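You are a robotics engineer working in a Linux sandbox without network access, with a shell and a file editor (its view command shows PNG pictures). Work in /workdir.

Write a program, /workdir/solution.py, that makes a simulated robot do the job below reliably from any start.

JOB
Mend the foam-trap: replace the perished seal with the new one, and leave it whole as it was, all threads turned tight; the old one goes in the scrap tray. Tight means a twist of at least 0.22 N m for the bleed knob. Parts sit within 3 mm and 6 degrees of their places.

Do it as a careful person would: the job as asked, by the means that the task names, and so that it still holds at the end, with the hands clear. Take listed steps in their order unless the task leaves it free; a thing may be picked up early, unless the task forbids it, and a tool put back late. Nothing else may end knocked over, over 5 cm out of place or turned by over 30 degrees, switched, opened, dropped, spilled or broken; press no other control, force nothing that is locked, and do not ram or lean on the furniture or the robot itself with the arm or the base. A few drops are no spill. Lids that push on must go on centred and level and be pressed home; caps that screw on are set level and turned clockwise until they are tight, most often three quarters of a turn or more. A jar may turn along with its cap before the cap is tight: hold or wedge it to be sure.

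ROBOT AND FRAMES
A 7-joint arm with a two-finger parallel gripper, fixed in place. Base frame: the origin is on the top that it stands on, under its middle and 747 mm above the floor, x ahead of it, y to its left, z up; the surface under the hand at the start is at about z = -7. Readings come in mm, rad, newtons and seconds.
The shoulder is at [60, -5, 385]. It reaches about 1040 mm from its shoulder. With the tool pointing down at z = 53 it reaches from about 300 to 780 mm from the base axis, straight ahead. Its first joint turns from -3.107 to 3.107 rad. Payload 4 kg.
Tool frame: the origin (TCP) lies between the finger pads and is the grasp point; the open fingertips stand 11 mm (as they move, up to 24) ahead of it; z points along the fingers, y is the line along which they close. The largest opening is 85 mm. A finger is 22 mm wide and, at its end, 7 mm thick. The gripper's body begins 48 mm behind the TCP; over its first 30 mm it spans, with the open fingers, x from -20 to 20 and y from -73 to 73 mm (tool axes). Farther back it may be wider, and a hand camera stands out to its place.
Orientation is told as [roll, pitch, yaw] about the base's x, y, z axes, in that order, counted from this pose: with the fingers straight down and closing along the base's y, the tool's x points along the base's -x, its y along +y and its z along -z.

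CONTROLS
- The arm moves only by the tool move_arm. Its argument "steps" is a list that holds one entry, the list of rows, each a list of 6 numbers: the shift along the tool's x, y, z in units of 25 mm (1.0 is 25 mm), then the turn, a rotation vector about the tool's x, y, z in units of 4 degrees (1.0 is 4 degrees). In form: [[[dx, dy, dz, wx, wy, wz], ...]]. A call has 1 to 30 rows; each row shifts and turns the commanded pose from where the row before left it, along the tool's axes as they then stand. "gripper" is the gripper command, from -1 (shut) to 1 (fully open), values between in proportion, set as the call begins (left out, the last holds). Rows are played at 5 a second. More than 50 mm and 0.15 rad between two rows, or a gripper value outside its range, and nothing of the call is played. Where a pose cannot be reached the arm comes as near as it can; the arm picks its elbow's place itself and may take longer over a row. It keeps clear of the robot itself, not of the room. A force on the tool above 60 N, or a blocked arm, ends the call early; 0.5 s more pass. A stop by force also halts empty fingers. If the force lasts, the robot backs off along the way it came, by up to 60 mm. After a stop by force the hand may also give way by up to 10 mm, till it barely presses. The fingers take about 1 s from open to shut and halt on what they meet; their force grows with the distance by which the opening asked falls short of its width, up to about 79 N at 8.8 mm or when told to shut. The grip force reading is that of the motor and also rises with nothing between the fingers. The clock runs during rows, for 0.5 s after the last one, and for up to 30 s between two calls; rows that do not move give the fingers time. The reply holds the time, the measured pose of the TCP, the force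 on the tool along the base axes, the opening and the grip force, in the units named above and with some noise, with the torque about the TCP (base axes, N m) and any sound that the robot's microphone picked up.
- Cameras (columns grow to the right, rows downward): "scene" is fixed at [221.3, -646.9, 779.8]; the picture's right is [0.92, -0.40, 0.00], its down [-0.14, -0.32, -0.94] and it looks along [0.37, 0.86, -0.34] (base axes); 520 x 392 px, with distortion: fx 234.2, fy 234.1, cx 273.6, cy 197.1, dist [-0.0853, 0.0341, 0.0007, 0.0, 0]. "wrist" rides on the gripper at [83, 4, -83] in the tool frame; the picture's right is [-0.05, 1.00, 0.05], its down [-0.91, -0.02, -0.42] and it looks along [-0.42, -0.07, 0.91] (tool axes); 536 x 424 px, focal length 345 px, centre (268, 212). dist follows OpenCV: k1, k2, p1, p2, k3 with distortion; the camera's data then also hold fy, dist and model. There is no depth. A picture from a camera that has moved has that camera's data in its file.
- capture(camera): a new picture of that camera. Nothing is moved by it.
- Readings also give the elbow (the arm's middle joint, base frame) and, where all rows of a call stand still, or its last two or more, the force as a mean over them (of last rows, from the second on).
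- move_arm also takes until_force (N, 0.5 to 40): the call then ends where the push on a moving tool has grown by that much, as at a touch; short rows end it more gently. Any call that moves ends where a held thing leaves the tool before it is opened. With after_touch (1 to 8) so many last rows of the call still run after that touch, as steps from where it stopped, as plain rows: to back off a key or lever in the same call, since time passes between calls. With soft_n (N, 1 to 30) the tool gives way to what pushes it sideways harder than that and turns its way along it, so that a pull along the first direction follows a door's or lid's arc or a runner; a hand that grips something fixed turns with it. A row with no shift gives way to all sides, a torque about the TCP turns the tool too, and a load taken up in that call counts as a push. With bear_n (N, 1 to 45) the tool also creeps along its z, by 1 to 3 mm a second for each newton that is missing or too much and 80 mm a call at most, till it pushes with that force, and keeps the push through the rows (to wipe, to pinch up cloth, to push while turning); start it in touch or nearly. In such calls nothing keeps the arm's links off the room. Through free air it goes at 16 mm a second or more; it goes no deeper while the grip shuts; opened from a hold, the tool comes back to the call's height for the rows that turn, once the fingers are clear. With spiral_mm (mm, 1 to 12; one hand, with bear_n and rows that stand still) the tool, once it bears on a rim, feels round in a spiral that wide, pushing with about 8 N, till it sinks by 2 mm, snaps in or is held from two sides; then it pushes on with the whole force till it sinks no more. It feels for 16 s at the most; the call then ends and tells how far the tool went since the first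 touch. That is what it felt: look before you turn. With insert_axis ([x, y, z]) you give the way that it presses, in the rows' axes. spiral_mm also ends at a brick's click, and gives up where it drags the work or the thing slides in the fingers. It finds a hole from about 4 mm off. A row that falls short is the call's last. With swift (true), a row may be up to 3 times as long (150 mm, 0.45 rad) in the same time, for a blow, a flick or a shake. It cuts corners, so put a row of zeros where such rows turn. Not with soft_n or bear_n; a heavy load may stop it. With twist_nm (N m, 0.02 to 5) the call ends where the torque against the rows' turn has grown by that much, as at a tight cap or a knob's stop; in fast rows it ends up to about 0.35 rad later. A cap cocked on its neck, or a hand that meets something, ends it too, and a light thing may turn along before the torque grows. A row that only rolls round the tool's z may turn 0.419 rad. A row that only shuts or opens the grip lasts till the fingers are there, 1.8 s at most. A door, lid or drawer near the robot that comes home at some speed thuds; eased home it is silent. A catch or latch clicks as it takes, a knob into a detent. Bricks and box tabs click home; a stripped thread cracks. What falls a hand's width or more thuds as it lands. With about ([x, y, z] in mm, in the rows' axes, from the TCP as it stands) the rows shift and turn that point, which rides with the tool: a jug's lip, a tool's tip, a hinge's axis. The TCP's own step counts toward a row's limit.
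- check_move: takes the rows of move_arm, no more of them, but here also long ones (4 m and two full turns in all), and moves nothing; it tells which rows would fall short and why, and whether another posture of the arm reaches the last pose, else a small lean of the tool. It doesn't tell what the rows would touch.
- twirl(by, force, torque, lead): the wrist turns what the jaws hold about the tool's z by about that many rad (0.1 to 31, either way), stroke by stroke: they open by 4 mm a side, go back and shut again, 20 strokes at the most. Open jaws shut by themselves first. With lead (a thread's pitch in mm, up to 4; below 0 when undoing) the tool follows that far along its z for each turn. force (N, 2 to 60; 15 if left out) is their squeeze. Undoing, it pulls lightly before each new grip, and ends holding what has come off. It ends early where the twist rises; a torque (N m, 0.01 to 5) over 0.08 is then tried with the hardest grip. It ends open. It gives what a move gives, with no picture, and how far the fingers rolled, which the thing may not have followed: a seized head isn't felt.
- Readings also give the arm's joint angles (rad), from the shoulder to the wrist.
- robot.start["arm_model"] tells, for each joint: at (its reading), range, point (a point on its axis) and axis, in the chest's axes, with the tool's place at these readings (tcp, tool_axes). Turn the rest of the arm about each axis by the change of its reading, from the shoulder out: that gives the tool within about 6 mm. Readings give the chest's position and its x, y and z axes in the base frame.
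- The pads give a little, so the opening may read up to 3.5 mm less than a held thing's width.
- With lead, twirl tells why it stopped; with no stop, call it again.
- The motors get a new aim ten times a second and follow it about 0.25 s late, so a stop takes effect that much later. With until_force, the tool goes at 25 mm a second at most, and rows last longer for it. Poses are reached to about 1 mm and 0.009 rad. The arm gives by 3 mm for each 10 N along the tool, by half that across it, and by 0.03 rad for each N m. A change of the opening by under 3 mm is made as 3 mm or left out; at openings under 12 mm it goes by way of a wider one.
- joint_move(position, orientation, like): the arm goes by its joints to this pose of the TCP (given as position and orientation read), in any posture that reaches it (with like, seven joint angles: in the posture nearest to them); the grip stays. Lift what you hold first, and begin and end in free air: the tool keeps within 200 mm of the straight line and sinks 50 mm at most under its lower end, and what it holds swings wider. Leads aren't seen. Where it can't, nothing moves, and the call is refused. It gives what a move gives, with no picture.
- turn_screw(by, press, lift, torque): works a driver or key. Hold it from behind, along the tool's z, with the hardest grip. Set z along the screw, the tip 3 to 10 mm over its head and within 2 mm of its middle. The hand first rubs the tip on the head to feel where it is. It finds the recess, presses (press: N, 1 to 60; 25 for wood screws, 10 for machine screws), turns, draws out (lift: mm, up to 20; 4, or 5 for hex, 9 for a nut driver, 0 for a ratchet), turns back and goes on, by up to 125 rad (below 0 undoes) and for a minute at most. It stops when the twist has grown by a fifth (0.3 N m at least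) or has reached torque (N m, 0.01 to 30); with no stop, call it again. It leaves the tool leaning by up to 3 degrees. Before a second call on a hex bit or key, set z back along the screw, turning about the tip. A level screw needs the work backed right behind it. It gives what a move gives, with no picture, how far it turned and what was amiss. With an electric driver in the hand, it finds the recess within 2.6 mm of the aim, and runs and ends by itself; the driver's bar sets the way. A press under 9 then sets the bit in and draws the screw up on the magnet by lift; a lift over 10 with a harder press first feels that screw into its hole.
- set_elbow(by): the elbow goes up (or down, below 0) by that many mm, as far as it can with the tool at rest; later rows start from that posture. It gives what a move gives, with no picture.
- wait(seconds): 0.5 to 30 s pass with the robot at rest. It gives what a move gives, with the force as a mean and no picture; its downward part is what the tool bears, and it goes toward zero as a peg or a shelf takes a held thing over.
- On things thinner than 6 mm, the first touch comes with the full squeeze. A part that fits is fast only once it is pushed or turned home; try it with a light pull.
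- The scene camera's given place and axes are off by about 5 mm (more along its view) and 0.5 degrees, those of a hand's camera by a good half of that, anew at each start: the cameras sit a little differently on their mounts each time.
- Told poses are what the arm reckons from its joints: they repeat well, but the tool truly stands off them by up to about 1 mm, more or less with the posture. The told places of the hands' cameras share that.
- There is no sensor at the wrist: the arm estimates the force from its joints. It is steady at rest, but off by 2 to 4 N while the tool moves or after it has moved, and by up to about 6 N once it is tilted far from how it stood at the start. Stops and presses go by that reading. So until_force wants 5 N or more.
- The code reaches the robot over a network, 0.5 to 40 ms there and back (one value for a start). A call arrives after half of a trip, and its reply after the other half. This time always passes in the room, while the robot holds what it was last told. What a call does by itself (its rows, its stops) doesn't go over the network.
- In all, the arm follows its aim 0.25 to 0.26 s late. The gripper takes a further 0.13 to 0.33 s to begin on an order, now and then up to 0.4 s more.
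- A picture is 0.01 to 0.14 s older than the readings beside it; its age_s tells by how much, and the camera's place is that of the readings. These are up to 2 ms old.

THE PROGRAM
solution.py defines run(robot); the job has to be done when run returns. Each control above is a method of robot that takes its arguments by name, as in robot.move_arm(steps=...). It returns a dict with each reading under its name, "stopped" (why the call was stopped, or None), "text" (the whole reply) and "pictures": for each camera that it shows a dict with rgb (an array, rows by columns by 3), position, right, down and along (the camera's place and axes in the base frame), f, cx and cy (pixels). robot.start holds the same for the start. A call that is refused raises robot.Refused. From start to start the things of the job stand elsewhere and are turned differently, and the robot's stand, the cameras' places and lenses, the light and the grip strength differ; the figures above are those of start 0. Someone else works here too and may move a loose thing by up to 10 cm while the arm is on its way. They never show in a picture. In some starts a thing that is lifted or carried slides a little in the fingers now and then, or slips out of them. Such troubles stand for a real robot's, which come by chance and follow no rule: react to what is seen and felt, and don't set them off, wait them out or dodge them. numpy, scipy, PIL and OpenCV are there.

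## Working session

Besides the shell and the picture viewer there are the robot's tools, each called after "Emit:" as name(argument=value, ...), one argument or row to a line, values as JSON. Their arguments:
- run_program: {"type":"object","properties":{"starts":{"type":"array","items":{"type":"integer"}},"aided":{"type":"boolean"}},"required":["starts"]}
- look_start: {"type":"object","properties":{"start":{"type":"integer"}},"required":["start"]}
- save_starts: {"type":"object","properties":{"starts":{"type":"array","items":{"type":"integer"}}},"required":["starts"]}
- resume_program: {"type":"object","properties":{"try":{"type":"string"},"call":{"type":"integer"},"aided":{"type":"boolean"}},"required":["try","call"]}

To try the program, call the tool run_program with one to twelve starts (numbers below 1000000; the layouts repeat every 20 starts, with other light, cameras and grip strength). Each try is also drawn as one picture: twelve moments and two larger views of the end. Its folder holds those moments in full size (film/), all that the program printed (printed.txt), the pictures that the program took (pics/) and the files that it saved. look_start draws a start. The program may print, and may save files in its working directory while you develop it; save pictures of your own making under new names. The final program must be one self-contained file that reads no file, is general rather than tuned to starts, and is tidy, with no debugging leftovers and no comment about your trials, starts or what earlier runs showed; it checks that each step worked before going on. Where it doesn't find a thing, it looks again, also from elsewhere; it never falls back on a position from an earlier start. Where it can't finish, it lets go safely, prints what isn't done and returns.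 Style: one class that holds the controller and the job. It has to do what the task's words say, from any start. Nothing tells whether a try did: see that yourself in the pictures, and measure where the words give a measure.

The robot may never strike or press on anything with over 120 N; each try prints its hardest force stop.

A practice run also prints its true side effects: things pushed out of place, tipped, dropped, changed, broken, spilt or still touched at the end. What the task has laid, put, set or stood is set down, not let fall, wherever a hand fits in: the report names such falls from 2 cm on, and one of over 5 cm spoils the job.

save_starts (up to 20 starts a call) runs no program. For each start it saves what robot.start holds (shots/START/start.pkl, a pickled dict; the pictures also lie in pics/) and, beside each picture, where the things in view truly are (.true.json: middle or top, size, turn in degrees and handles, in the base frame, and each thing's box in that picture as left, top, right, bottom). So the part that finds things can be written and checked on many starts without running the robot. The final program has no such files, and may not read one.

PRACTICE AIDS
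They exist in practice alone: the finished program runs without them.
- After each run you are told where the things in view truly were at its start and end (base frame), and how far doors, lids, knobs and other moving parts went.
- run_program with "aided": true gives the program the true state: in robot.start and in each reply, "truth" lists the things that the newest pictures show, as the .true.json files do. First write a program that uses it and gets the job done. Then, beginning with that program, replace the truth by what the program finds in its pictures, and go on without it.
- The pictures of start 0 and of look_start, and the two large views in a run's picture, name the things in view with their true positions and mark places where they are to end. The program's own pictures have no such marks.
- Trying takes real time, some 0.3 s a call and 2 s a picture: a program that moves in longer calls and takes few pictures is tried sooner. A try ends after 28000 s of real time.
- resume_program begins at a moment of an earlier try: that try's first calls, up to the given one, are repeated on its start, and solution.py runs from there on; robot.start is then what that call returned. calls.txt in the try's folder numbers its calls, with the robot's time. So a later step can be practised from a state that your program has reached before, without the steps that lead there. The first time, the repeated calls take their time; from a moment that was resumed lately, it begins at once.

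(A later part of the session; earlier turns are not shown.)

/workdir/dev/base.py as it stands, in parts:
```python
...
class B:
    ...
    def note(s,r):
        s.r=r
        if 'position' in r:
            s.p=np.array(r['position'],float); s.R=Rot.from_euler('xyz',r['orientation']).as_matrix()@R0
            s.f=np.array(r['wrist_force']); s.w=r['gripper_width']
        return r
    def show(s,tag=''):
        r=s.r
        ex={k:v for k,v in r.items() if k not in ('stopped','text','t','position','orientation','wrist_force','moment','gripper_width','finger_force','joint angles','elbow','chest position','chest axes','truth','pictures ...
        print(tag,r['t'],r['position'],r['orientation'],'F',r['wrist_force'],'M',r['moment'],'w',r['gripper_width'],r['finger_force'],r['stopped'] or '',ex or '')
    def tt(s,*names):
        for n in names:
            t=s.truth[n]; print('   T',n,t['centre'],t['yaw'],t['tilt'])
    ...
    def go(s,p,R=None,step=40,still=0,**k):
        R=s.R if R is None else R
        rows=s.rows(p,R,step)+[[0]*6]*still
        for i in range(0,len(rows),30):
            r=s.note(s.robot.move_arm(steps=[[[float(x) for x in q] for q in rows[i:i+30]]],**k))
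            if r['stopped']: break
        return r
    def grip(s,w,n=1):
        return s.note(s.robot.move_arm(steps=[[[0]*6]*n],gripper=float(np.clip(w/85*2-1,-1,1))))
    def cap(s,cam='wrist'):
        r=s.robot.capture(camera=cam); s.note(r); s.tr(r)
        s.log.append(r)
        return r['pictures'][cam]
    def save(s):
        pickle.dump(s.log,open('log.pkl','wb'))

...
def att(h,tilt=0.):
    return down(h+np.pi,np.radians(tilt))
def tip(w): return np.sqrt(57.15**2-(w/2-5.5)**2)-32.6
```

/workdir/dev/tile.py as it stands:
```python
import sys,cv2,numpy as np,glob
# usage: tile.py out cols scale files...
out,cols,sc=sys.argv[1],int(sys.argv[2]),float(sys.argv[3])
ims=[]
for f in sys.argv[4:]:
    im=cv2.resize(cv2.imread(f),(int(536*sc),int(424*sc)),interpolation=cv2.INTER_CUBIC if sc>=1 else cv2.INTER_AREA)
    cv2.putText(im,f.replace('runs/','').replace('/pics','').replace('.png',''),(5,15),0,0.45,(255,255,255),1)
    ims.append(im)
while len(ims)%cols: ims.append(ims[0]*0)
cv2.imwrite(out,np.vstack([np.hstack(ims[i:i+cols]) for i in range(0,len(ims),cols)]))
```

Emit:
run_program(
  starts=[0],
  aided=true,
)

```text
start 0: the program ran to its end; ended at 240 s after 23 calls; force stops 0; side effects: fob knob is still touched; picture: runs/004_start0/film.png
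truly, at the start (base frame, mm): seal middle [587.0, 12.0, -1.0], turned 163.0 degrees; float middle [415.0, 131.0, 84.0], turned 4.0 degrees; sight tube middle [415.0, 131.0, 98.0], turned 4.0 degrees; top plate middle [415.0, 131.0, 156.0], turned 4.0 degrees; bleed knob middle [415.0, 131.0, 176.0], turned 4.0 degrees; scrap tray top [594.0, 191.0, -3.0], turned 63.0 degrees
truly, at the end (base frame, mm): seal middle [587.0, 12.0, -1.0], turned 163.0 degrees; float middle [415.0, 131.0, 84.0], turned 4.0 degrees; sight tube middle [415.0, 131.0, 98.0], turned 4.0 degrees; top plate middle [415.0, 131.0, 156.0], turned 4.0 degrees; bleed knob middle [416.0, 131.0, 219.0], turned 4.0 degrees; perished seal middle [415.0, 131.0, 57.0], turned 4.0 degrees; scrap tray top [594.0, 191.0, -3.0], turned 63.0 degrees; scrap tray middle [594.0, 191.0, 5.0], turned 63.0 degrees; leaflet middle [140.0, 322.0, 125.0], turned 7.0 degrees
jm 8.2 [415.3, 131.3, 323.2] [-0.002, -0.001, -2.787] F [-0.6, -0.3, -0.7] M [0.07, -0.02, 0.17] w 85.2 0.0  
[0.054, 0.286, -0.374, 1.829, 0.117, 1.049, -0.119]
at 12.1 [414.8, 129.9, 191.3] [0.001, -0.002, -2.787] F [0.0, -1.1, -1.4] M [0.12, 0.19, 0.08] w 50.3 0.0  {"joints allow a turn about the tool's z of": [4.189, -4.189]}
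grip 13.8 [415.1, 131.6, 191.4] [0.0, 0.0, -2.786] F [0.7, 1.0, -0.2] M [0.48, 0.22, 0.0] w 31.6 20.5  {"joints allow a turn about the tool's z of": [4.189, -4.189]}
twirl 42.7 [414.7, 131.3, 192.4] [0.002, 0.003, 0.344] F [0.1, -0.3, -2.3] M [0.05, 0.02, 0.01] w 46.8 0.0  {'fingers rolled': -6.283, 'strokes': 3}
   T bleed knob [415.0, 131.0, 177.0] 4.0 0
twirl 82.3 [414.8, 131.5, 193.8] [-0.009, 0.005, 0.335] F [-0.2, -1.5, 0.3] M [0.24, 0.01, -0.01] w 46.1 0.0  {'fingers rolled': -6.283, 'strokes': 3}
   T bleed knob [415.0, 131.0, 178.0] 4.0 0
twirl 121.4 [415.5, 131.6, 195.2] [-0.005, -0.007, 0.337] F [0.0, -0.7, -0.4] M [0.13, 0.04, 0.1] w 46.1 0.0  {'fingers rolled': -6.283, 'strokes': 3}
   T bleed knob [415.0, 131.0, 180.0] 5.0 0
twirl 160.7 [414.5, 131.0, 197.2] [0.009, -0.011, 0.333] F [-0.8, -1.9, -1.1] M [0.19, -0.04, 0.03] w 46.1 0.1  {'fingers rolled': -6.283, 'strokes': 3}
   T bleed knob [415.0, 131.0, 181.0] 5.0 0
twirl 200.3 [415.1, 131.0, 199.6] [0.012, -0.003, 0.328] F [-0.4, -1.3, -2.5] M [0.27, -0.02, 0.09] w 46.1 0.0  {'fingers rolled': -6.283, 'strokes': 3}
   T bleed knob [415.0, 131.0, 182.0] 5.0 0
twirl 238.5 [415.7, 131.6, 206.5] [0.012, 0.007, 0.324] F [-0.9, -0.8, -1.1] M [0.17, -0.04, -0.01] w 31.3 79.0 it has come off its thread and is still held {'fingers rolled': -6.283, 'strokes': 3}
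   T bleed knob [416.0, 132.0, 188.0] 4.0 0
up 239.7 [415.7, 130.8, 237.7] [0.012, 0.005, 0.325] F [-0.6, 0.9, -0.8] M [-0.03, 0.07, -0.09] w 31.3 78.7  {"joints allow a turn about the tool's z of": [6.283, -1.222]}
   T bleed knob [416.0, 131.0, 219.0] 4.0 1
```

```bash
cd /workdir; ls runs/004_start0/pics/*wrist.png | wc -l; python dev/tile.py dev/t.png 2 1.5 $(ls runs/004_start0/pics/*wrist.png | sed -n '2p;3p;5p;$p')
```

```text
12
```

View /workdir/dev/t.png

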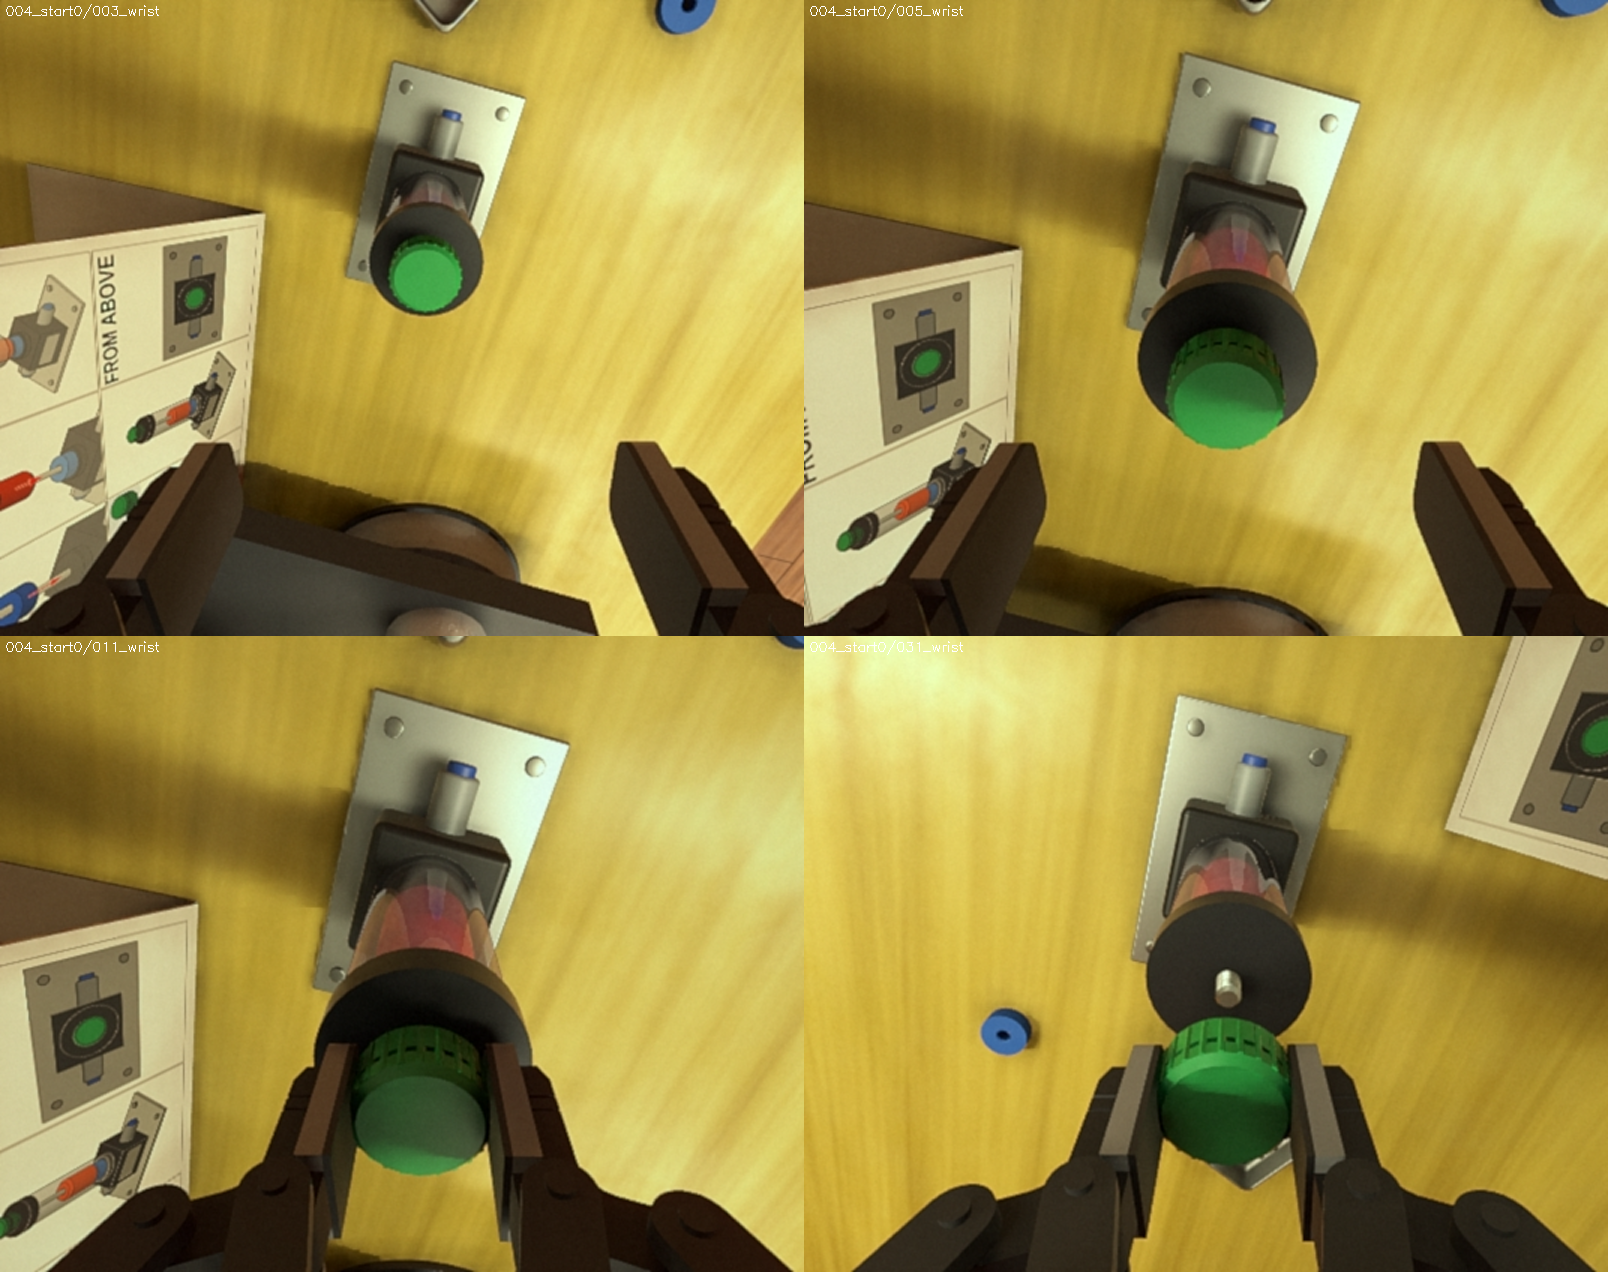

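```bash
cd /workdir; cat >> dev/base.py <<'E'
Z=np.array([0,0,1.])
def tcp_for(foot,h,tilt,w,up,u):
    R=att(h,tilt); hv=np.array([np.cos(h),np.sin(h),0])
    corner=np.array(foot,float)+Z*up-hv*u
    return corner+11*R[:,0]-tip(w)*R[:,2],R
E
cat dev/base.py > solution.py; cat >> solution.py <<'E'
def run(robot):
    b=B(robot)
    z0=-7; c=np.array([415,131.3,z0])
    az=np.arctan2(c[1],c[0]-60); h=az+1.0
    def put(p,R,name,w):
        b.go([b.p[0],b.p[1],max(b.p[2],260)]); 
        b.go([p[0],p[1],b.p[2]],R)
        b.go(p+Z*12,R); b.show('over')
        b.go(p-Z*8,R,step=2,until_force=6); b.show('touch '+name)
        b.grip(w+16); b.show('open'); b.cap(); b.tt(name)
        b.go(b.p+Z*60); b.cap(); b.tt(name)
        b.go([b.p[0],b.p[1],260])
    def take(p,R,name,w,lift):
        b.go([p[0],p[1],260],R,gripper=(w+20)/85*2-1); b.cap()
        b.go([p[0],p[1],220],R); b.cap()
        b.go(p+Z*10,R,step=20); b.go(p,R); b.show('at '+name); b.cap()
        b.grip(w-4,2); b.show('grip'); b.cap(); b.tt(name)
        b.go(b.p+Z*15,step=3); b.show('lift'); b.cap(); b.tt(name)
        b.go(b.p+Z*(lift-15),step=15); b.show('lift'); b.cap(); b.tt(name)
    R=att(h)
    put(np.array([530,-160,z0+29.5]),R,'bleed knob',32)
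    p,R=tcp_for(c+Z*154,h,0,56,3,11); take(p,R,'top plate',56,50)
    put(tcp_for([430,-160,z0],h,0,56,3,11)[0],R,'top plate',56)
    p,R=tcp_for(c+Z*50,h,0,51,80,11); take(p,R,'sight tube',51,160)
    put(tcp_for([320,-230,z0],h,0,51,80,11)[0],R,'sight tube',51)
    p,R=tcp_for(c+Z*70,h,28,36,8,7); take(p,R,'float',36,140)
    put(tcp_for([480,-20,z0],h-1.2,28,36,8,7)[0],att(h-1.2,28),'float',36)
    p,R=tcp_for(c+Z*58,h,28,34,1,4); take(p,R,'perished seal',34,150)
    put(tcp_for([594,191,z0+4],az,28,34,1,4)[0],att(az,28),'perished seal',34)
    b.go(c+Z*240,att(h)); b.cap()
    b.go(c+Z*220,att(h,-30)); b.cap()
    b.go(c+Z*260,att(h)); b.cap('scene')
    b.grip(85)
    b.save()
E
tail -3 runs/004_start0/calls.txt
```

```text
21 238.6 s capture
22 239.7 s move_arm
23 239.7 s capture
```

Emit:
resume_program(
  try="runs/004_start0",
  call=22,
  aided=true,
)

```text
start 0: the program ran to its end; ended at 352 s after 104 calls; force stops 0; side effects: none; picture: runs/005_start0/film.png
truly, at the start (base frame, mm): seal middle [587.0, 12.0, -1.0], turned 163.0 degrees; float middle [415.0, 131.0, 84.0], turned 4.0 degrees; sight tube middle [415.0, 131.0, 98.0], turned 4.0 degrees; top plate middle [415.0, 131.0, 156.0], turned 4.0 degrees; bleed knob middle [415.0, 131.0, 176.0], turned 4.0 degrees; scrap tray top [594.0, 191.0, -3.0], turned 63.0 degrees
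truly, at the end (base frame, mm): seal middle [587.0, 12.0, -1.0], turned 163.0 degrees; float middle [481.0, -20.0, 14.0], turned -65.0 degrees; sight tube middle [320.0, -230.0, 48.0], turned 3.0 degrees; top plate middle [431.0, -160.0, 2.0], turned 4.0 degrees; bleed knob middle [530.0, -160.0, 4.0], turned -116.0 degrees; perished seal middle [595.0, 191.0, 3.0], turned -55.0 degrees; scrap tray top [595.0, 191.0, -3.0], turned 62.0 degrees; scrap tray middle [595.0, 191.0, 5.0], turned 62.0 degrees; leaflet middle [140.0, 322.0, 125.0], turned 7.0 degrees
uch float 315.7 [472.0, -21.5, 26.4] [0.002, 0.488, -2.984] F [0.3, -2.8, -0.1] M [0.38, 0.14, 0.48] w 35.5 22.0 stopped in row 9: the force on the tool changed by as much as was asked; the commanded pose now lies on the row's line, as far along as the tool got {"joints allow a turn about the tool's z of": [5.236, -4.712], 'stopped in row 9': "the force on the tool changed by as much as was asked; the commanded pose now lies on the row's line, as far along as the tool got"}
open 316.9 [472.0, -21.5, 26.3] [0.002, 0.488, -2.984] F [0.5, -2.7, -0.2] M [0.36, 0.14, 0.49] w 52.0 0.1  {"joints allow a turn about the tool's z of": [5.236, -4.712]}
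   T float [481.0, -20.0, 14.0] -65.0 0
   T float [481.0, -20.0, 14.0] -65.0 0
at perished seal 326.9 [413.8, 125.7, 78.0] [-0.002, 0.492, -1.791] F [-0.5, -0.5, -0.4] M [0.22, -0.14, 0.3] w 54.7 0.0  {"joints allow a turn about the tool's z of": [6.109, -2.967]}
grip 328.5 [413.9, 125.7, 78.1] [-0.004, 0.483, -1.793] F [-0.8, -1.1, -1.0] M [0.24, -0.17, 0.16] w 32.8 17.2  {"joints allow a turn about the tool's z of": [6.109, -2.967]}
   T perished seal [416.0, 132.0, 57.0] 4.0 0
lift 330.0 [414.1, 125.8, 93.3] [-0.003, 0.483, -1.791] F [-0.8, -1.4, -1.4] M [0.43, -0.28, 0.06] w 32.8 16.8  {"joints allow a turn about the tool's z of": [6.283, -4.538]}
   T perished seal [416.0, 131.0, 72.0] 4.0 0
lift 332.4 [413.8, 125.3, 228.3] [-0.003, 0.482, -1.791] F [0.7, -0.7, -2.3] M [0.36, -0.11, 0.18] w 32.8 17.5  {"joints allow a turn about the tool's z of": [5.411, -2.967]}
   T perished seal [416.0, 131.0, 207.0] 3.0 0
over 337.4 [588.6, 188.8, 35.5] [-0.002, 0.487, -2.784] F [-0.9, -1.6, -0.8] M [0.3, 0.07, 0.28] w 32.8 16.9  {"joints allow a turn about the tool's z of": [5.411, -5.411]}
touch perished seal 339.8 [589.4, 188.4, 24.0] [0.0, 0.49, -2.782] F [-0.8, -2.2, 0.6] M [0.25, 0.04, 0.38] w 32.8 17.4 stopped in row 9: the force on the tool changed by as much as was asked; the commanded pose now lies on the row's line, as far along as the tool got {"joints allow a turn about the tool's z of": [5.236, -5.411], 'stopped in row 9': "the force on the tool changed by as much as was asked; the commanded pose now lies on the row's line, as far along as the tool got"}
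open 341.1 [588.6, 188.7, 24.0] [0.0, 0.488, -2.791] F [0.3, -1.9, 0.3] M [0.36, 0.03, 0.38] w 50.0 0.1  {"joints allow a turn about the tool's z of": [5.236, -5.411]}
   T perished seal [595.0, 191.0, 3.0] -55.0 0
   T perished seal [595.0, 191.0, 3.0] -55.0 0
```

```bash
cd /workdir; sed -e 's/{"joints.*//' -e 's/: the force on the tool.*//' runs/005_start0/printed.txt | head -42; ls runs/005_start0/pics/*wrist.png | wc -l;  python dev/tile.py dev/t.png 5 0.75 $(ls runs/005_start0/pics/*wrist.png | tail -36 | sed -n '2p;4p;6p;8p;10p;11p;12p;14p;16p;18p;19p;20p;22p;24p;26p;28p;30p;32p;35p;36p')
```

```text
over 245.8 [530.8, -160.5, 35.2] [-0.002, -0.007, -1.783] F [0.0, 0.0, -0.8] M [0.02, 0.01, 0.0] w 31.3 78.3  
touch bleed knob 248.3 [529.5, -160.1, 22.4] [-0.002, 0.002, -1.784] F [0.2, -0.8, 0.1] M [0.12, 0.18, 0.18] w 31.3 78.2 stopped in row 10
open 249.4 [529.5, -160.1, 22.3] [-0.002, 0.002, -1.784] F [0.0, -0.8, 0.2] M [0.14, 0.16, 0.18] w 47.9 0.1  
   T bleed knob [530.0, -160.0, 4.0] -116.0 0
   T bleed knob [530.0, -160.0, 4.0] -116.0 0
at top plate 258.3 [415.5, 131.2, 170.2] [-0.002, 0.0, -1.786] F [-1.6, -1.7, 0.4] M [0.26, -0.2, 0.06] w 76.0 0.1  
grip 259.9 [415.5, 131.1, 170.3] [0.0, 0.0, -1.786] F [-1.5, -1.6, 1.1] M [0.25, -0.2, 0.07] w 55.6 20.9  
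   T top plate [416.0, 131.0, 156.0] 3.0 0
lift 261.4 [415.1, 130.9, 185.4] [0.0, 0.0, -1.786] F [-0.2, -0.9, -1.2] M [0.15, 0.05, -0.08] w 55.6 21.0  
   T top plate [416.0, 131.0, 171.0] 3.0 0
lift 262.6 [415.0, 131.4, 220.7] [0.0, 0.0, -1.786] F [-0.2, -1.7, -1.0] M [0.32, 0.04, -0.09] w 55.6 20.4  
   T top plate [415.0, 131.0, 206.0] 3.0 0
over 267.4 [431.2, -159.2, 28.2] [0.005, 0.005, -1.789] F [-0.7, -0.8, -1.8] M [0.27, 0.03, -0.07] w 55.6 21.0  
touch top plate 269.8 [430.9, -160.3, 16.1] [0.002, -0.004, -1.789] F [-0.9, -2.1, -0.2] M [0.47, 0.06, 0.19] w 55.6 20.9 stopped in row 9
open 270.9 [430.8, -160.3, 16.0] [0.002, -0.003, -1.78] F [-0.8, -2.1, -0.7] M [0.48, 0.06, 0.19] w 72.8 0.0  
   T top plate [431.0, -160.0, 2.0] 4.0 0
   T top plate [431.0, -160.0, 2.0] 4.0 0
at sight tube 278.5 [414.8, 131.4, 143.6] [0.002, -0.003, -1.784] F [0.6, -1.4, -1.2] M [0.31, -0.09, 0.12] w 72.8 0.1  
grip 280.7 [414.6, 131.6, 143.1] [0.002, -0.003, -1.784] F [0.1, -0.9, -2.2] M [0.14, -0.07, 0.09] w 50.3 22.8  
   T sight tube [415.0, 131.0, 98.0] 4.0 0
lift 282.3 [415.5, 131.4, 158.7] [0.002, -0.003, -1.784] F [-0.3, -0.9, -3.0] M [0.14, -0.02, 0.0] w 50.3 22.4  
   T sight tube [416.0, 131.0, 113.0] 4.0 0
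lift 284.8 [415.4, 132.1, 303.9] [0.003, -0.003, -1.784] F [0.3, -1.2, -2.6] M [0.26, 0.08, 0.0] w 50.3 22.8  
   T sight tube [416.0, 132.0, 259.0] 4.0 0
over 291.1 [320.0, -230.7, 105.7] [0.003, 0.0, -1.791] F [-0.2, -1.6, -1.4] M [0.3, 0.13, 0.12] w 50.3 21.9  
touch sight tube 293.3 [319.8, -229.9, 92.9] [0.002, 0.0, -1.791] F [0.7, -1.4, 1.0] M [0.12, 0.19, 0.18] w 50.3 22.3 stopped in row 8
open 294.4 [319.8, -229.9, 92.9] [0.002, 0.0, -1.791] F [0.9, -1.5, 0.8] M [0.15, 0.18, 0.19] w 67.2 0.0  
   T sight tube [320.0, -230.0, 48.0] 3.0 0
   T sight tube [320.0, -230.0, 48.0] 3.0 0
at float 302.9 [413.4, 123.9, 96.7] [0.002, 0.482, -1.782] F [-0.3, -0.1, -0.4] M [0.13, -0.29, 0.32] w 55.9 0.1  
grip 304.5 [413.2, 123.7, 96.7] [0.0, 0.482, -1.784] F [-1.2, -0.6, -0.3] M [0.26, -0.41, 0.17] w 35.5 22.0  
   T float [415.0, 131.0, 84.0] 4.0 0
lift 306.0 [413.3, 123.4, 111.8] [0.0, 0.482, -1.784] F [-0.9, 0.4, -1.8] M [0.1, -0.25, 0.11] w 35.5 21.7  
   T float [415.0, 131.0, 99.0] 4.0 0
lift 308.4 [413.1, 122.5, 237.3] [0.002, 0.48, -1.783] F [0.1, -0.2, -1.4] M [0.15, -0.08, 0.08] w 35.5 22.2  
   T float [415.0, 130.0, 224.0] 4.0 0
over 313.5 [473.5, -20.5, 37.8] [0.002, 0.49, -2.992] F [-1.6, -1.8, -1.6] M [0.2, -0.14, 0.33] w 35.5 22.0  
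touch float 315.7 [472.0, -21.5, 26.4] [0.002, 0.488, -2.984] F [0.3, -2.8, -0.1] M [0.38, 0.14, 0.48] w 35.5 22.0 stopped in row 9
open 316.9 [472.0, -21.5, 26.3] [0.002, 0.488, -2.984] F [0.5, -2.7, -0.2] M [0.36, 0.14, 0.49] w 52.0 0.1  
   T float [481.0, -20.0, 14.0] -65.0 0
   T float [481.0, -20.0, 14.0] -65.0 0
at perished seal 326.9 [413.8, 125.7, 78.0] [-0.002, 0.492, -1.791] F [-0.5, -0.5, -0.4] M [0.22, -0.14, 0.3] w 54.7 0.0  
36
```

View /workdir/dev/t.png

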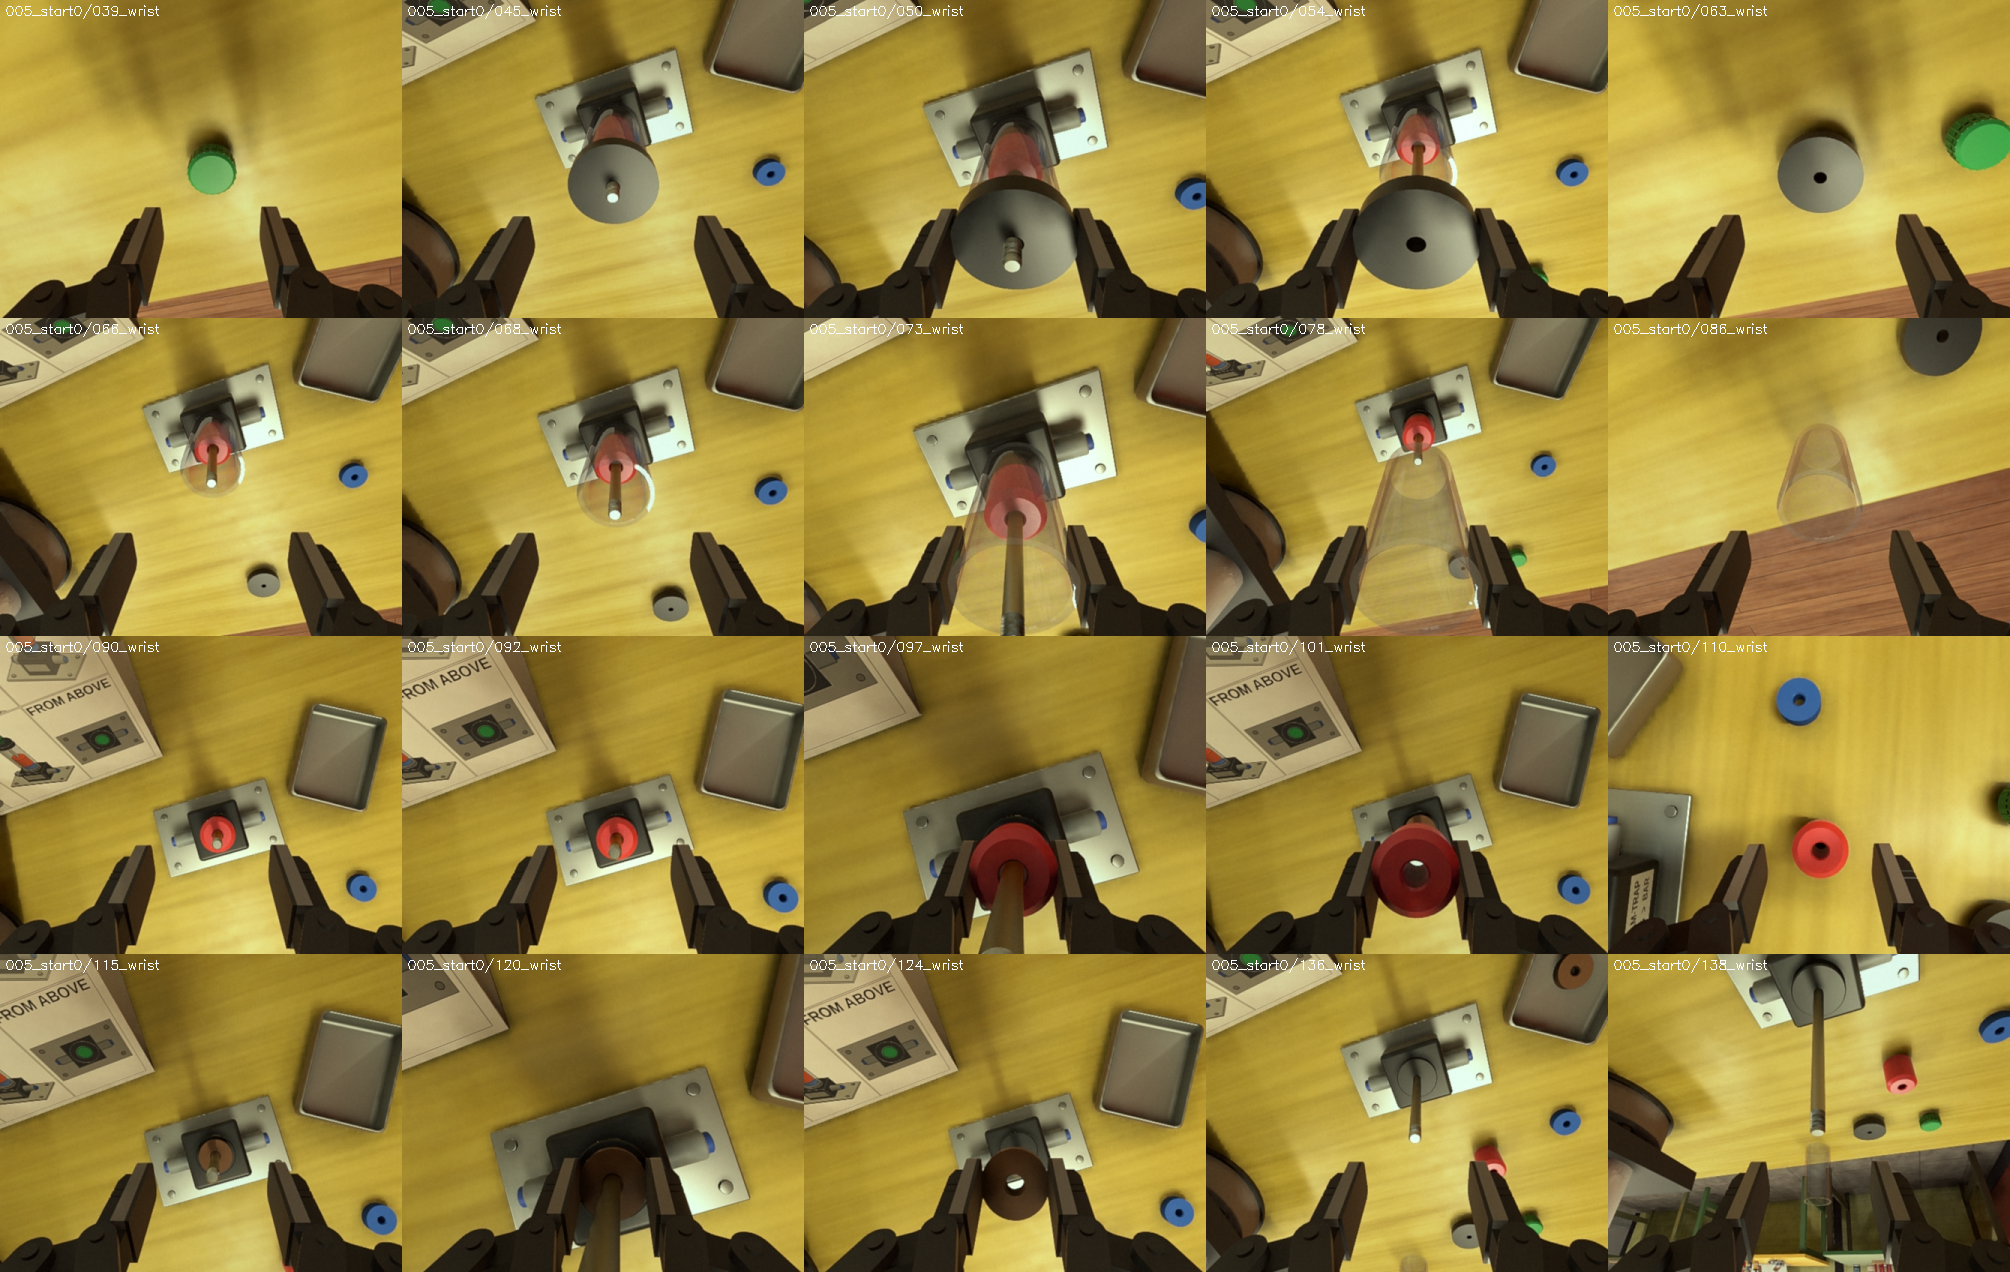

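```bash
cd /workdir; sed -i "s/'truth','pictures','mean force')}/'truth','pictures','mean force') and not k.startswith('joints allow') and not k.startswith('stopped in')}/; s/r\['stopped'\] or '',ex/(r['stopped'] or '')[:60],ex/" dev/base.py; cat dev/base.py > solution.py; cat >> solution.py <<'E'
def run(robot):
    b=B(robot)
    z0=-7; c=np.array([415.2,131.3,z0])
    az=np.arctan2(c[1],c[0]-60); h=az+1.0
    def err(p,R): return np.r_[b.p-p,Rot.from_matrix(b.R@R.T).as_rotvec()*1000].round(1).tolist()
    def fine(p,R,n=3,say=False):
        for i in range(n):
            b.go(p,R)
            if say: print('  fine',err(p,R))
    def take(p,R,name,w,lift):
        b.go([b.p[0],b.p[1],260])
        b.go([p[0],p[1],260],R,gripper=(w+20)/85*2-1)
        b.go(p+Z*10,R,step=30); fine(p,R,2); 
        b.grip(w-5,2); b.show('grip '+name); b.cap(); b.tt(name)
        b.go([b.p[0],b.p[1],lift]); 
    def probe(p,R,offs,depth=10):
        b.go([p[0],p[1],b.p[2]],R)
        fine(p+Z*4,R,5,True)
        for o in offs:
            q=p+np.r_[o,0]
            fine(q+Z*4,R,3); e=err(p,R)
            b.go(b.p-Z*(depth+4),step=2,until_force=6); print('probe',o,e,'->',err(p,R),b.r['wrist_force'],bool(b.r['stopped']))
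            b.go([b.p[0],b.p[1],p[2]+4],step=5)
        fine(p+Z*4,R,3); b.cap()
    def seat(p,R,name,w):
        b.go(p-Z*5,R,step=5,until_force=8); b.show('seat '+name); print(err(p,R))
        b.grip(w+16); b.cap(); b.tt(name)
    offs=[(0,0),(1,0),(-1,0),(0,1),(0,-1),(2,0),(-2,0),(0,2),(0,-2),(3,0)]
    p,R=tcp_for([587,12,z0],0,28,34,1,4); take(p,R,'seal',34,240)
    probe(*tcp_for(c+Z*184,h,28,34,1,4),offs); b.tt('seal')
    seat(*tcp_for(c+Z*58,h,28,34,1,4),'seal',34)
    p,R=tcp_for([481,-20,z0],0,28,36,8,7); take(p,R,'float',36,250)
    probe(*tcp_for(c+Z*184,h,28,36,8,7),offs); b.tt('float')
    seat(*tcp_for(c+Z*70,h,28,36,8,7),'float',36)
    b.go([b.p[0],b.p[1],260])
    b.save()
E
tail -1 runs/005_start0/calls.txt
```

```text
126 351.6 s move_arm
```

Emit:
resume_program(
  try="runs/005_start0",
  call=126,
  aided=true,
)

```text
start 0: the program ran to its end; ended at 497 s after 143 calls; force stops 0; side effects: none; picture: runs/006_start0/film.png
truly, at the start (base frame, mm): seal middle [587.0, 12.0, -1.0], turned 163.0 degrees; float middle [415.0, 131.0, 84.0], turned 4.0 degrees; sight tube middle [415.0, 131.0, 98.0], turned 4.0 degrees; top plate middle [415.0, 131.0, 156.0], turned 4.0 degrees; bleed knob middle [415.0, 131.0, 176.0], turned 4.0 degrees; scrap tray top [594.0, 191.0, -3.0], turned 63.0 degrees
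truly, at the end (base frame, mm): float middle [416.0, 131.0, 84.0], turned 13.0 degrees; sight tube middle [320.0, -230.0, 48.0], turned 3.0 degrees; top plate middle [431.0, -160.0, 2.0], turned 4.0 degrees; bleed knob middle [530.0, -160.0, 4.0], turned -116.0 degrees; perished seal middle [595.0, 191.0, 3.0], turned -55.0 degrees; scrap tray top [595.0, 191.0, -3.0], turned 62.0 degrees; scrap tray middle [595.0, 191.0, 5.0], turned 62.0 degrees; leaflet middle [140.0, 322.0, 125.0], turned 7.0 degrees
, 1.0, 0.3, 7.7, 1.0, -7.1] [0.6, -0.5, -1.5] True
probe (-2, 0) [-1.8, 0.6, 4.7, 7.3, -0.7, 2.0] -> [-1.1, 0.7, -0.0, 7.5, 0.2, 1.5] [0.0, -2.0, -0.5] True
probe (0, 2) [0.3, 2.2, 4.0, -0.9, 3.8, 2.4] -> [-0.3, 2.1, -9.3, -1.3, 2.1, 1.5] [1.8, -0.3, -0.9] False
probe (0, -2) [0.1, -2.1, 3.7, -1.1, 3.0, 1.9] -> [-0.5, -2.3, 1.5, -0.7, 4.7, 2.9] [-0.8, -1.5, -1.0] True
probe (3, 0) [3.6, -0.5, 4.9, -0.9, 3.8, 4.4] -> [2.8, -0.4, 1.8, -0.7, 4.7, 2.9] [0.2, -0.8, -2.2] True
   T seal [415.0, 129.0, 185.0] -116.0 4
seat seal 416.2 [414.3, 126.1, 204.0] [-0.002, 0.496, -1.786] F [-1.6, -0.5, -1.6] M [0.26, -0.21, 0.04] w 32.5 20.8 stopped in row 3: the force on the tool changed by as much a 
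[0.2, -0.1, 126.2, 7.5, 0.2, 2.5]
   T seal [415.0, 131.0, 57.0] -43.0 0
grip float 426.0 [472.3, -19.5, 27.0] [0.004, 0.491, -3.138] F [0.1, -3.5, -0.3] M [0.5, 0.06, 0.49] w 36.0 32.3  
   T float [481.0, -20.0, 14.0] -65.0 0
  fine [-0.4, 0.2, 0.9, 2.9, -2.4, 1.6]
  fine [0.2, -0.2, -0.3, -4.4, 1.9, 1.0]
  fine [-0.1, -0.0, -0.3, 3.2, -0.7, -6.5]
  fine [0.1, -0.1, 0.9, 2.9, -2.4, 1.6]
  fine [0.4, -0.0, -0.2, -4.2, 2.7, 1.5]
probe (0, 0) [0.4, -0.0, 4.7, 2.9, -2.4, 0.6] -> [0.1, 0.7, -10.0, 3.2, -0.7, 1.5] [0.5, 0.3, -0.5] False
probe (1, 0) [0.4, 0.3, 3.8, 1.9, -2.2, -7.4] -> [0.8, 0.9, -10.5, 3.2, -0.7, -6.5] [-0.9, -1.2, -2.0] False
probe (-1, 0) [-1.2, -0.4, 4.8, 0.9, -2.0, 0.6] -> [-1.0, 0.5, -10.2, 0.9, -2.0, 0.6] [-0.1, -0.1, -0.9] False
probe (0, 1) [0.5, 0.7, 4.5, -0.7, 4.7, 0.9] -> [0.4, 1.6, -9.9, -0.7, 4.7, 0.9] [-0.8, 0.4, -1.3] False
probe (0, -1) [0.1, -0.0, 3.8, -3.8, 9.0, 0.7] -> [0.3, 0.3, -9.8, -4.2, 7.3, -0.2] [-1.1, 0.2, -1.7] False
probe (2, 0) [1.6, 0.1, 3.8, 4.2, 3.6, -1.1] -> [1.5, 0.2, -1.1, 4.2, 3.6, -1.1] [-1.1, -0.5, -1.9] True
probe (-2, 0) [-2.2, -0.0, 4.5, 1.3, -4.8, 0.2] -> [-1.3, 0.6, -9.9, 1.3, -4.8, 0.2] [0.1, 0.4, -0.6] False
probe (0, 2) [-0.4, 2.5, 3.4, 1.3, -4.8, 0.2] -> [0.2, 1.8, -9.9, -0.5, -3.5, -1.4] [-0.7, -2.9, 0.5] False
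probe (0, -2) [-0.5, -0.9, 4.5, -4.0, -0.9, -3.4] -> [-0.5, -0.8, -10.4, -4.0, -0.9, -3.4] [1.4, -0.9, -1.9] False
probe (3, 0) [3.0, -0.1, 2.9, -3.8, 9.0, -2.3] -> [3.6, -0.2, 0.5, -4.2, 7.3, -3.2] [-0.4, -0.3, 0.0] True
   T float [416.0, 131.0, 201.0] 12.0 0
seat float 494.0 [413.7, 122.9, 96.9] [-0.004, 0.49, -1.784] F [-1.4, -1.2, -2.0] M [0.38, -0.23, 0.18] w 36.0 32.4 stopped in row 25: the force on the tool changed by as much  
[0.3, -0.4, 0.3, 2.0, 3.2, 5.4]
   T float [416.0, 131.0, 84.0] 13.0 0
```

```bash
cd /workdir; head -14 runs/006_start0/printed.txt; python - <<'E'
import cv2,numpy as np
fs=['005_start0/pics/138','005_start0/pics/054','005_start0/pics/124','005_start0/pics/101','005_start0/pics/086','005_start0/pics/078']
box=[(200,0,360,260),(180,200,380,400),(200,230,360,390),(200,230,360,390),(190,120,370,320),(170,150,390,420)]
o=[]
for f,b in zip(fs,box):
    im=cv2.imread(f'runs/{f}_wrist.png')[b[1]:b[3],b[0]:b[2]]
    s=560/max(im.shape[:2]); im=cv2.resize(im,None,fx=s,fy=s,interpolation=cv2.INTER_CUBIC)
    c=np.zeros((560,560,3),np.uint8); c[:im.shape[0],:im.shape[1]]=im; o.append(c)
cv2.imwrite('dev/t.png',np.vstack([np.hstack(o[:3]),np.hstack(o[3:])]))
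E
```

```text
grip seal 360.3 [582.8, 11.3, 21.1] [0.007, 0.492, -3.14] F [-1.2, -1.1, -0.6] M [0.16, -0.09, 0.31] w 32.8 21.6  
   T seal [587.0, 11.0, -1.0] 163.0 0
  fine [0.0, -0.2, 0.2, 1.3, 4.2, -4.1]
  fine [0.0, 0.0, 0.1, -1.1, 3.0, -5.1]
  fine [-0.1, 0.1, 0.1, -4.9, -5.3, 4.2]
  fine [0.1, -0.1, 0.2, 7.5, 0.2, 3.5]
  fine [-0.1, 0.0, -0.2, -0.9, 3.8, -6.6]
probe (0, 0) [0.2, -0.1, 3.8, 6.5, 0.4, 3.5] -> [0.2, 0.1, 0.1, 8.5, -0.1, 2.5] [-0.5, -0.1, -0.6] True
probe (1, 0) [0.5, -1.1, 3.2, 4.8, -2.9, 4.6] -> [0.4, -0.4, 0.5, 7.1, -1.6, 5.5] [0.2, -1.8, -1.4] True
probe (-1, 0) [-0.9, -0.8, 4.6, -2.0, -1.4, 4.6] -> [-0.7, 0.2, -0.4, -1.7, 0.4, 5.5] [1.4, 0.0, 0.3] True
probe (0, 1) [-0.4, 1.2, 3.7, -1.7, 0.4, -5.5] -> [0.2, 2.0, -9.8, -1.7, 0.4, -3.5] [1.6, -0.5, 0.1] False
probe (0, -1) [0.1, -1.1, 4.4, -0.7, 4.7, 2.9] -> [0.4, -0.6, 0.3, 0.7, 6.2, 2.8] [-0.8, -0.2, 0.0] True
probe (2, 0) [2.4, 0.5, 4.5, 7.7, 1.0, -7.1] -> [1.6, 1.0, 0.3, 7.7, 1.0, -7.1] [0.6, -0.5, -1.5] True
probe (-2, 0) [-1.8, 0.6, 4.7, 7.3, -0.7, 2.0] -> [-1.1, 0.7, -0.0, 7.5, 0.2, 1.5] [0.0, -2.0, -0.5] True
```

View /workdir/dev/t.png

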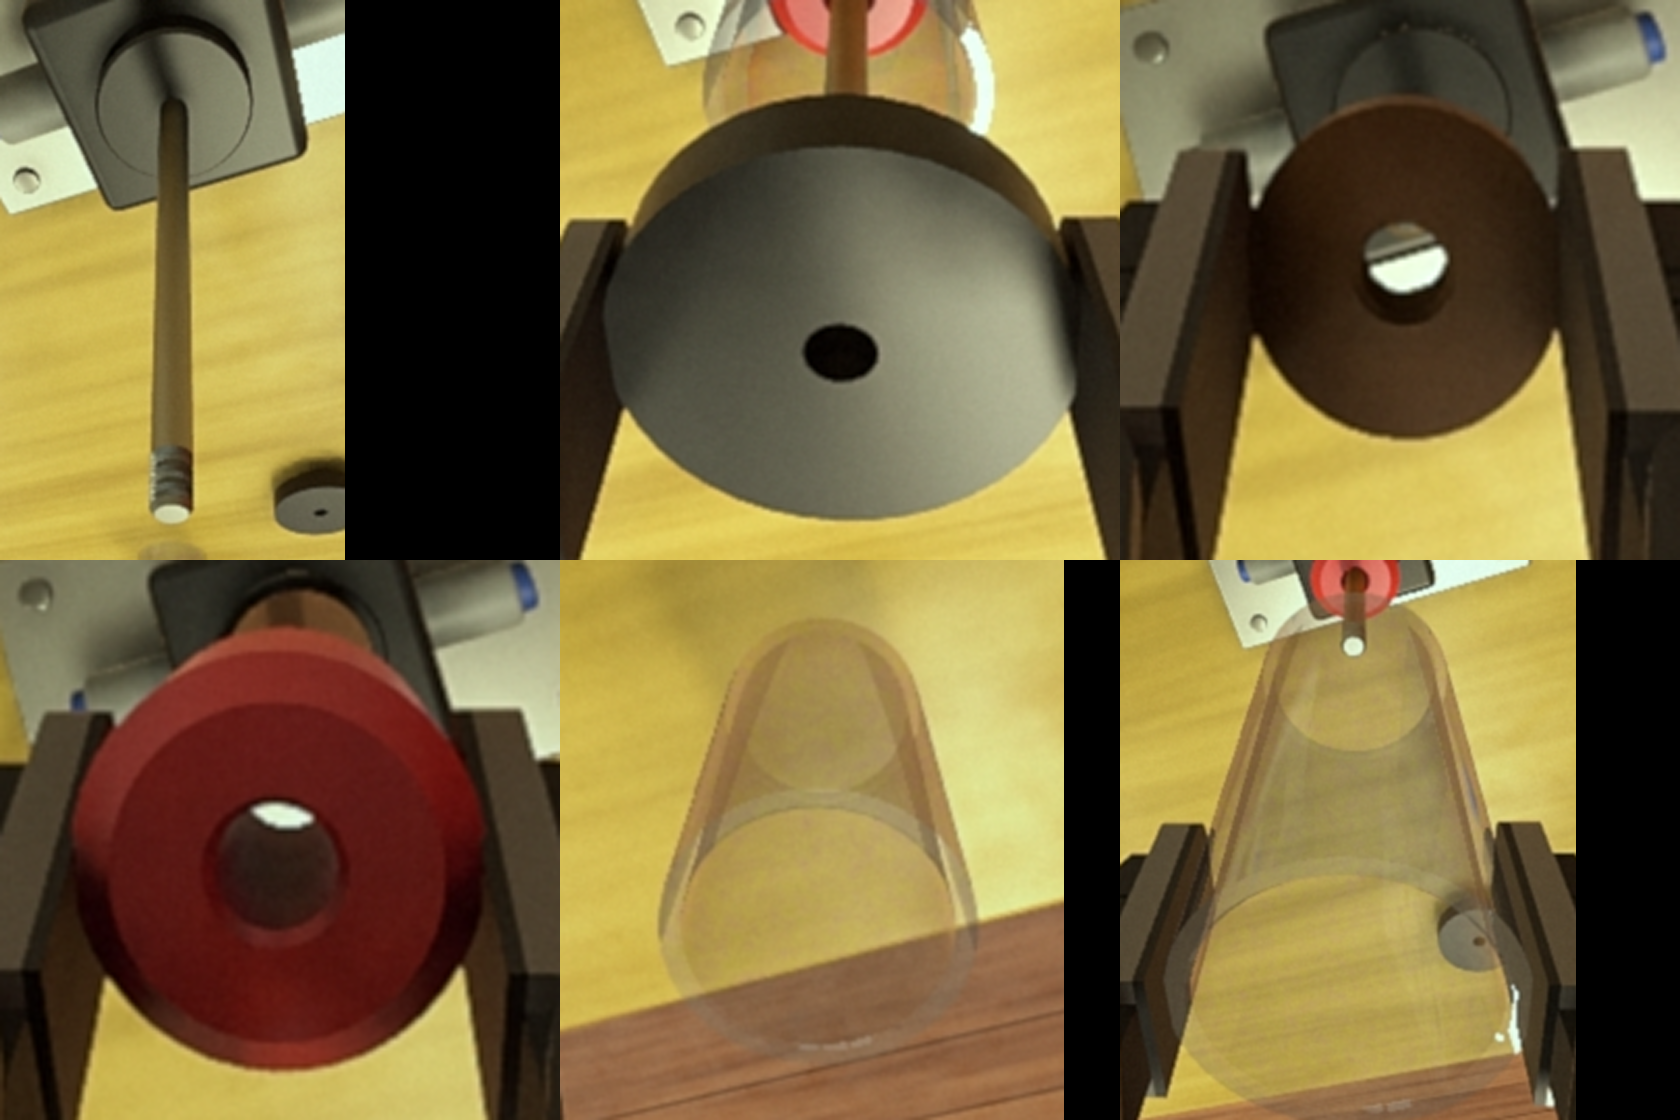

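```bash
cd /workdir; cat dev/base.py > solution.py; cat >> solution.py <<'E'
def run(robot):
    b=B(robot)
    z0=-7; c=np.array([415.2,131.3,z0])
    az=np.arctan2(c[1],c[0]-60); h=az+1.0
    def err(p,R): return np.r_[b.p-p,Rot.from_matrix(b.R@R.T).as_rotvec()*1000].round(1).tolist()
    R=att(h); p=c+Z*260
    b.go(p,R); p=b.p.copy()
    def rel(d,**k):
        return b.note(robot.move_arm(steps=[[[float(x) for x in b.R.T@np.array(d,float)/25]+[0,0,0]]],**k))
    for d in [(0.3,0,0)]*4+[(-0.3,0,0)]*4+[(0,0.3,0)]*3+[(0,-0.3,0)]*3+[(0,0,-1)]*3+[(0,0,1)]*2+[(0,0,-10)]*2:
        rel(d); p=p+d; print(d,err(p,R),b.r['joint angles'])
    def fine(p,R,n=3,say=False):
        for i in range(n):
            if np.linalg.norm(b.p-p)<0.3: break
            rel(p-b.p)
    def take(p,R,name,w,lift):
        b.go([b.p[0],b.p[1],260])
        b.go([p[0],p[1],260],R,gripper=(w+20)/85*2-1)
        b.go(p+Z*10,R,step=30); fine(p,R,2); 
        b.grip(w-6,2); b.show('grip '+name); b.cap(); b.tt(name)
        b.go([b.p[0],b.p[1],lift]); 
    def probe(p,R,offs,depth=6):
        b.go([p[0],p[1],b.p[2]],R)
        b.go(p+Z*8,R,step=10,until_force=8); b.show('down')
        for o in offs:
            q=p+np.r_[o,0]
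            fine(q+Z*4,R,3); e=err(p,R)
            b.go(b.p-Z*(depth+4),step=2,until_force=6); print('probe',o,e[:3],'->',err(p,R)[:3],bool(b.r['stopped']))
            b.go([b.p[0],b.p[1],p[2]+6],step=5)
        fine(p+Z*4,R,3); b.cap()
    def seat(p,R,name,w):
        b.note(robot.move_arm(steps=[[[0]*6]*2],bear_n=10,spiral_mm=4)); b.show('spiral'); print(err(p,R))
        b.go(p-Z*5,R,step=5,until_force=8); b.show('seat '+name); print(err(p,R))
        b.grip(w+16); b.cap(); b.tt(name)
    offs=[(0,0),(1,0),(-1,0),(0,1),(0,-1),(2,0),(-2,0),(0,2),(0,-2)]
    p,R=tcp_for([320,-230,z0],h,0,51,80,11); take(p,R,'sight tube',51,300)
    probe(*tcp_for(c+Z*58,h,0,51,80,11),offs); b.tt('sight tube')
    seat(*tcp_for(c+Z*50,h,0,51,80,11),'sight tube',51)
    p,R=tcp_for([431,-160,z0],h,0,56,3,11); take(p,R,'top plate',56,250)
    probe(*tcp_for(c+Z*184,h,0,56,3,11),offs,12); b.tt('top plate')
    rel([2,0,0])
    seat(*tcp_for(c+Z*154,h,0,56,3,11),'top plate',56)
    p,R=tcp_for([530,-160,z0],h,0,32,4,11); take(p,R,'bleed knob',32,250)
    b.go(c+Z*230,R)
    b.save()
E
tail -1 runs/006_start0/calls.txt
```

```text
269 496.6 s move_arm
```

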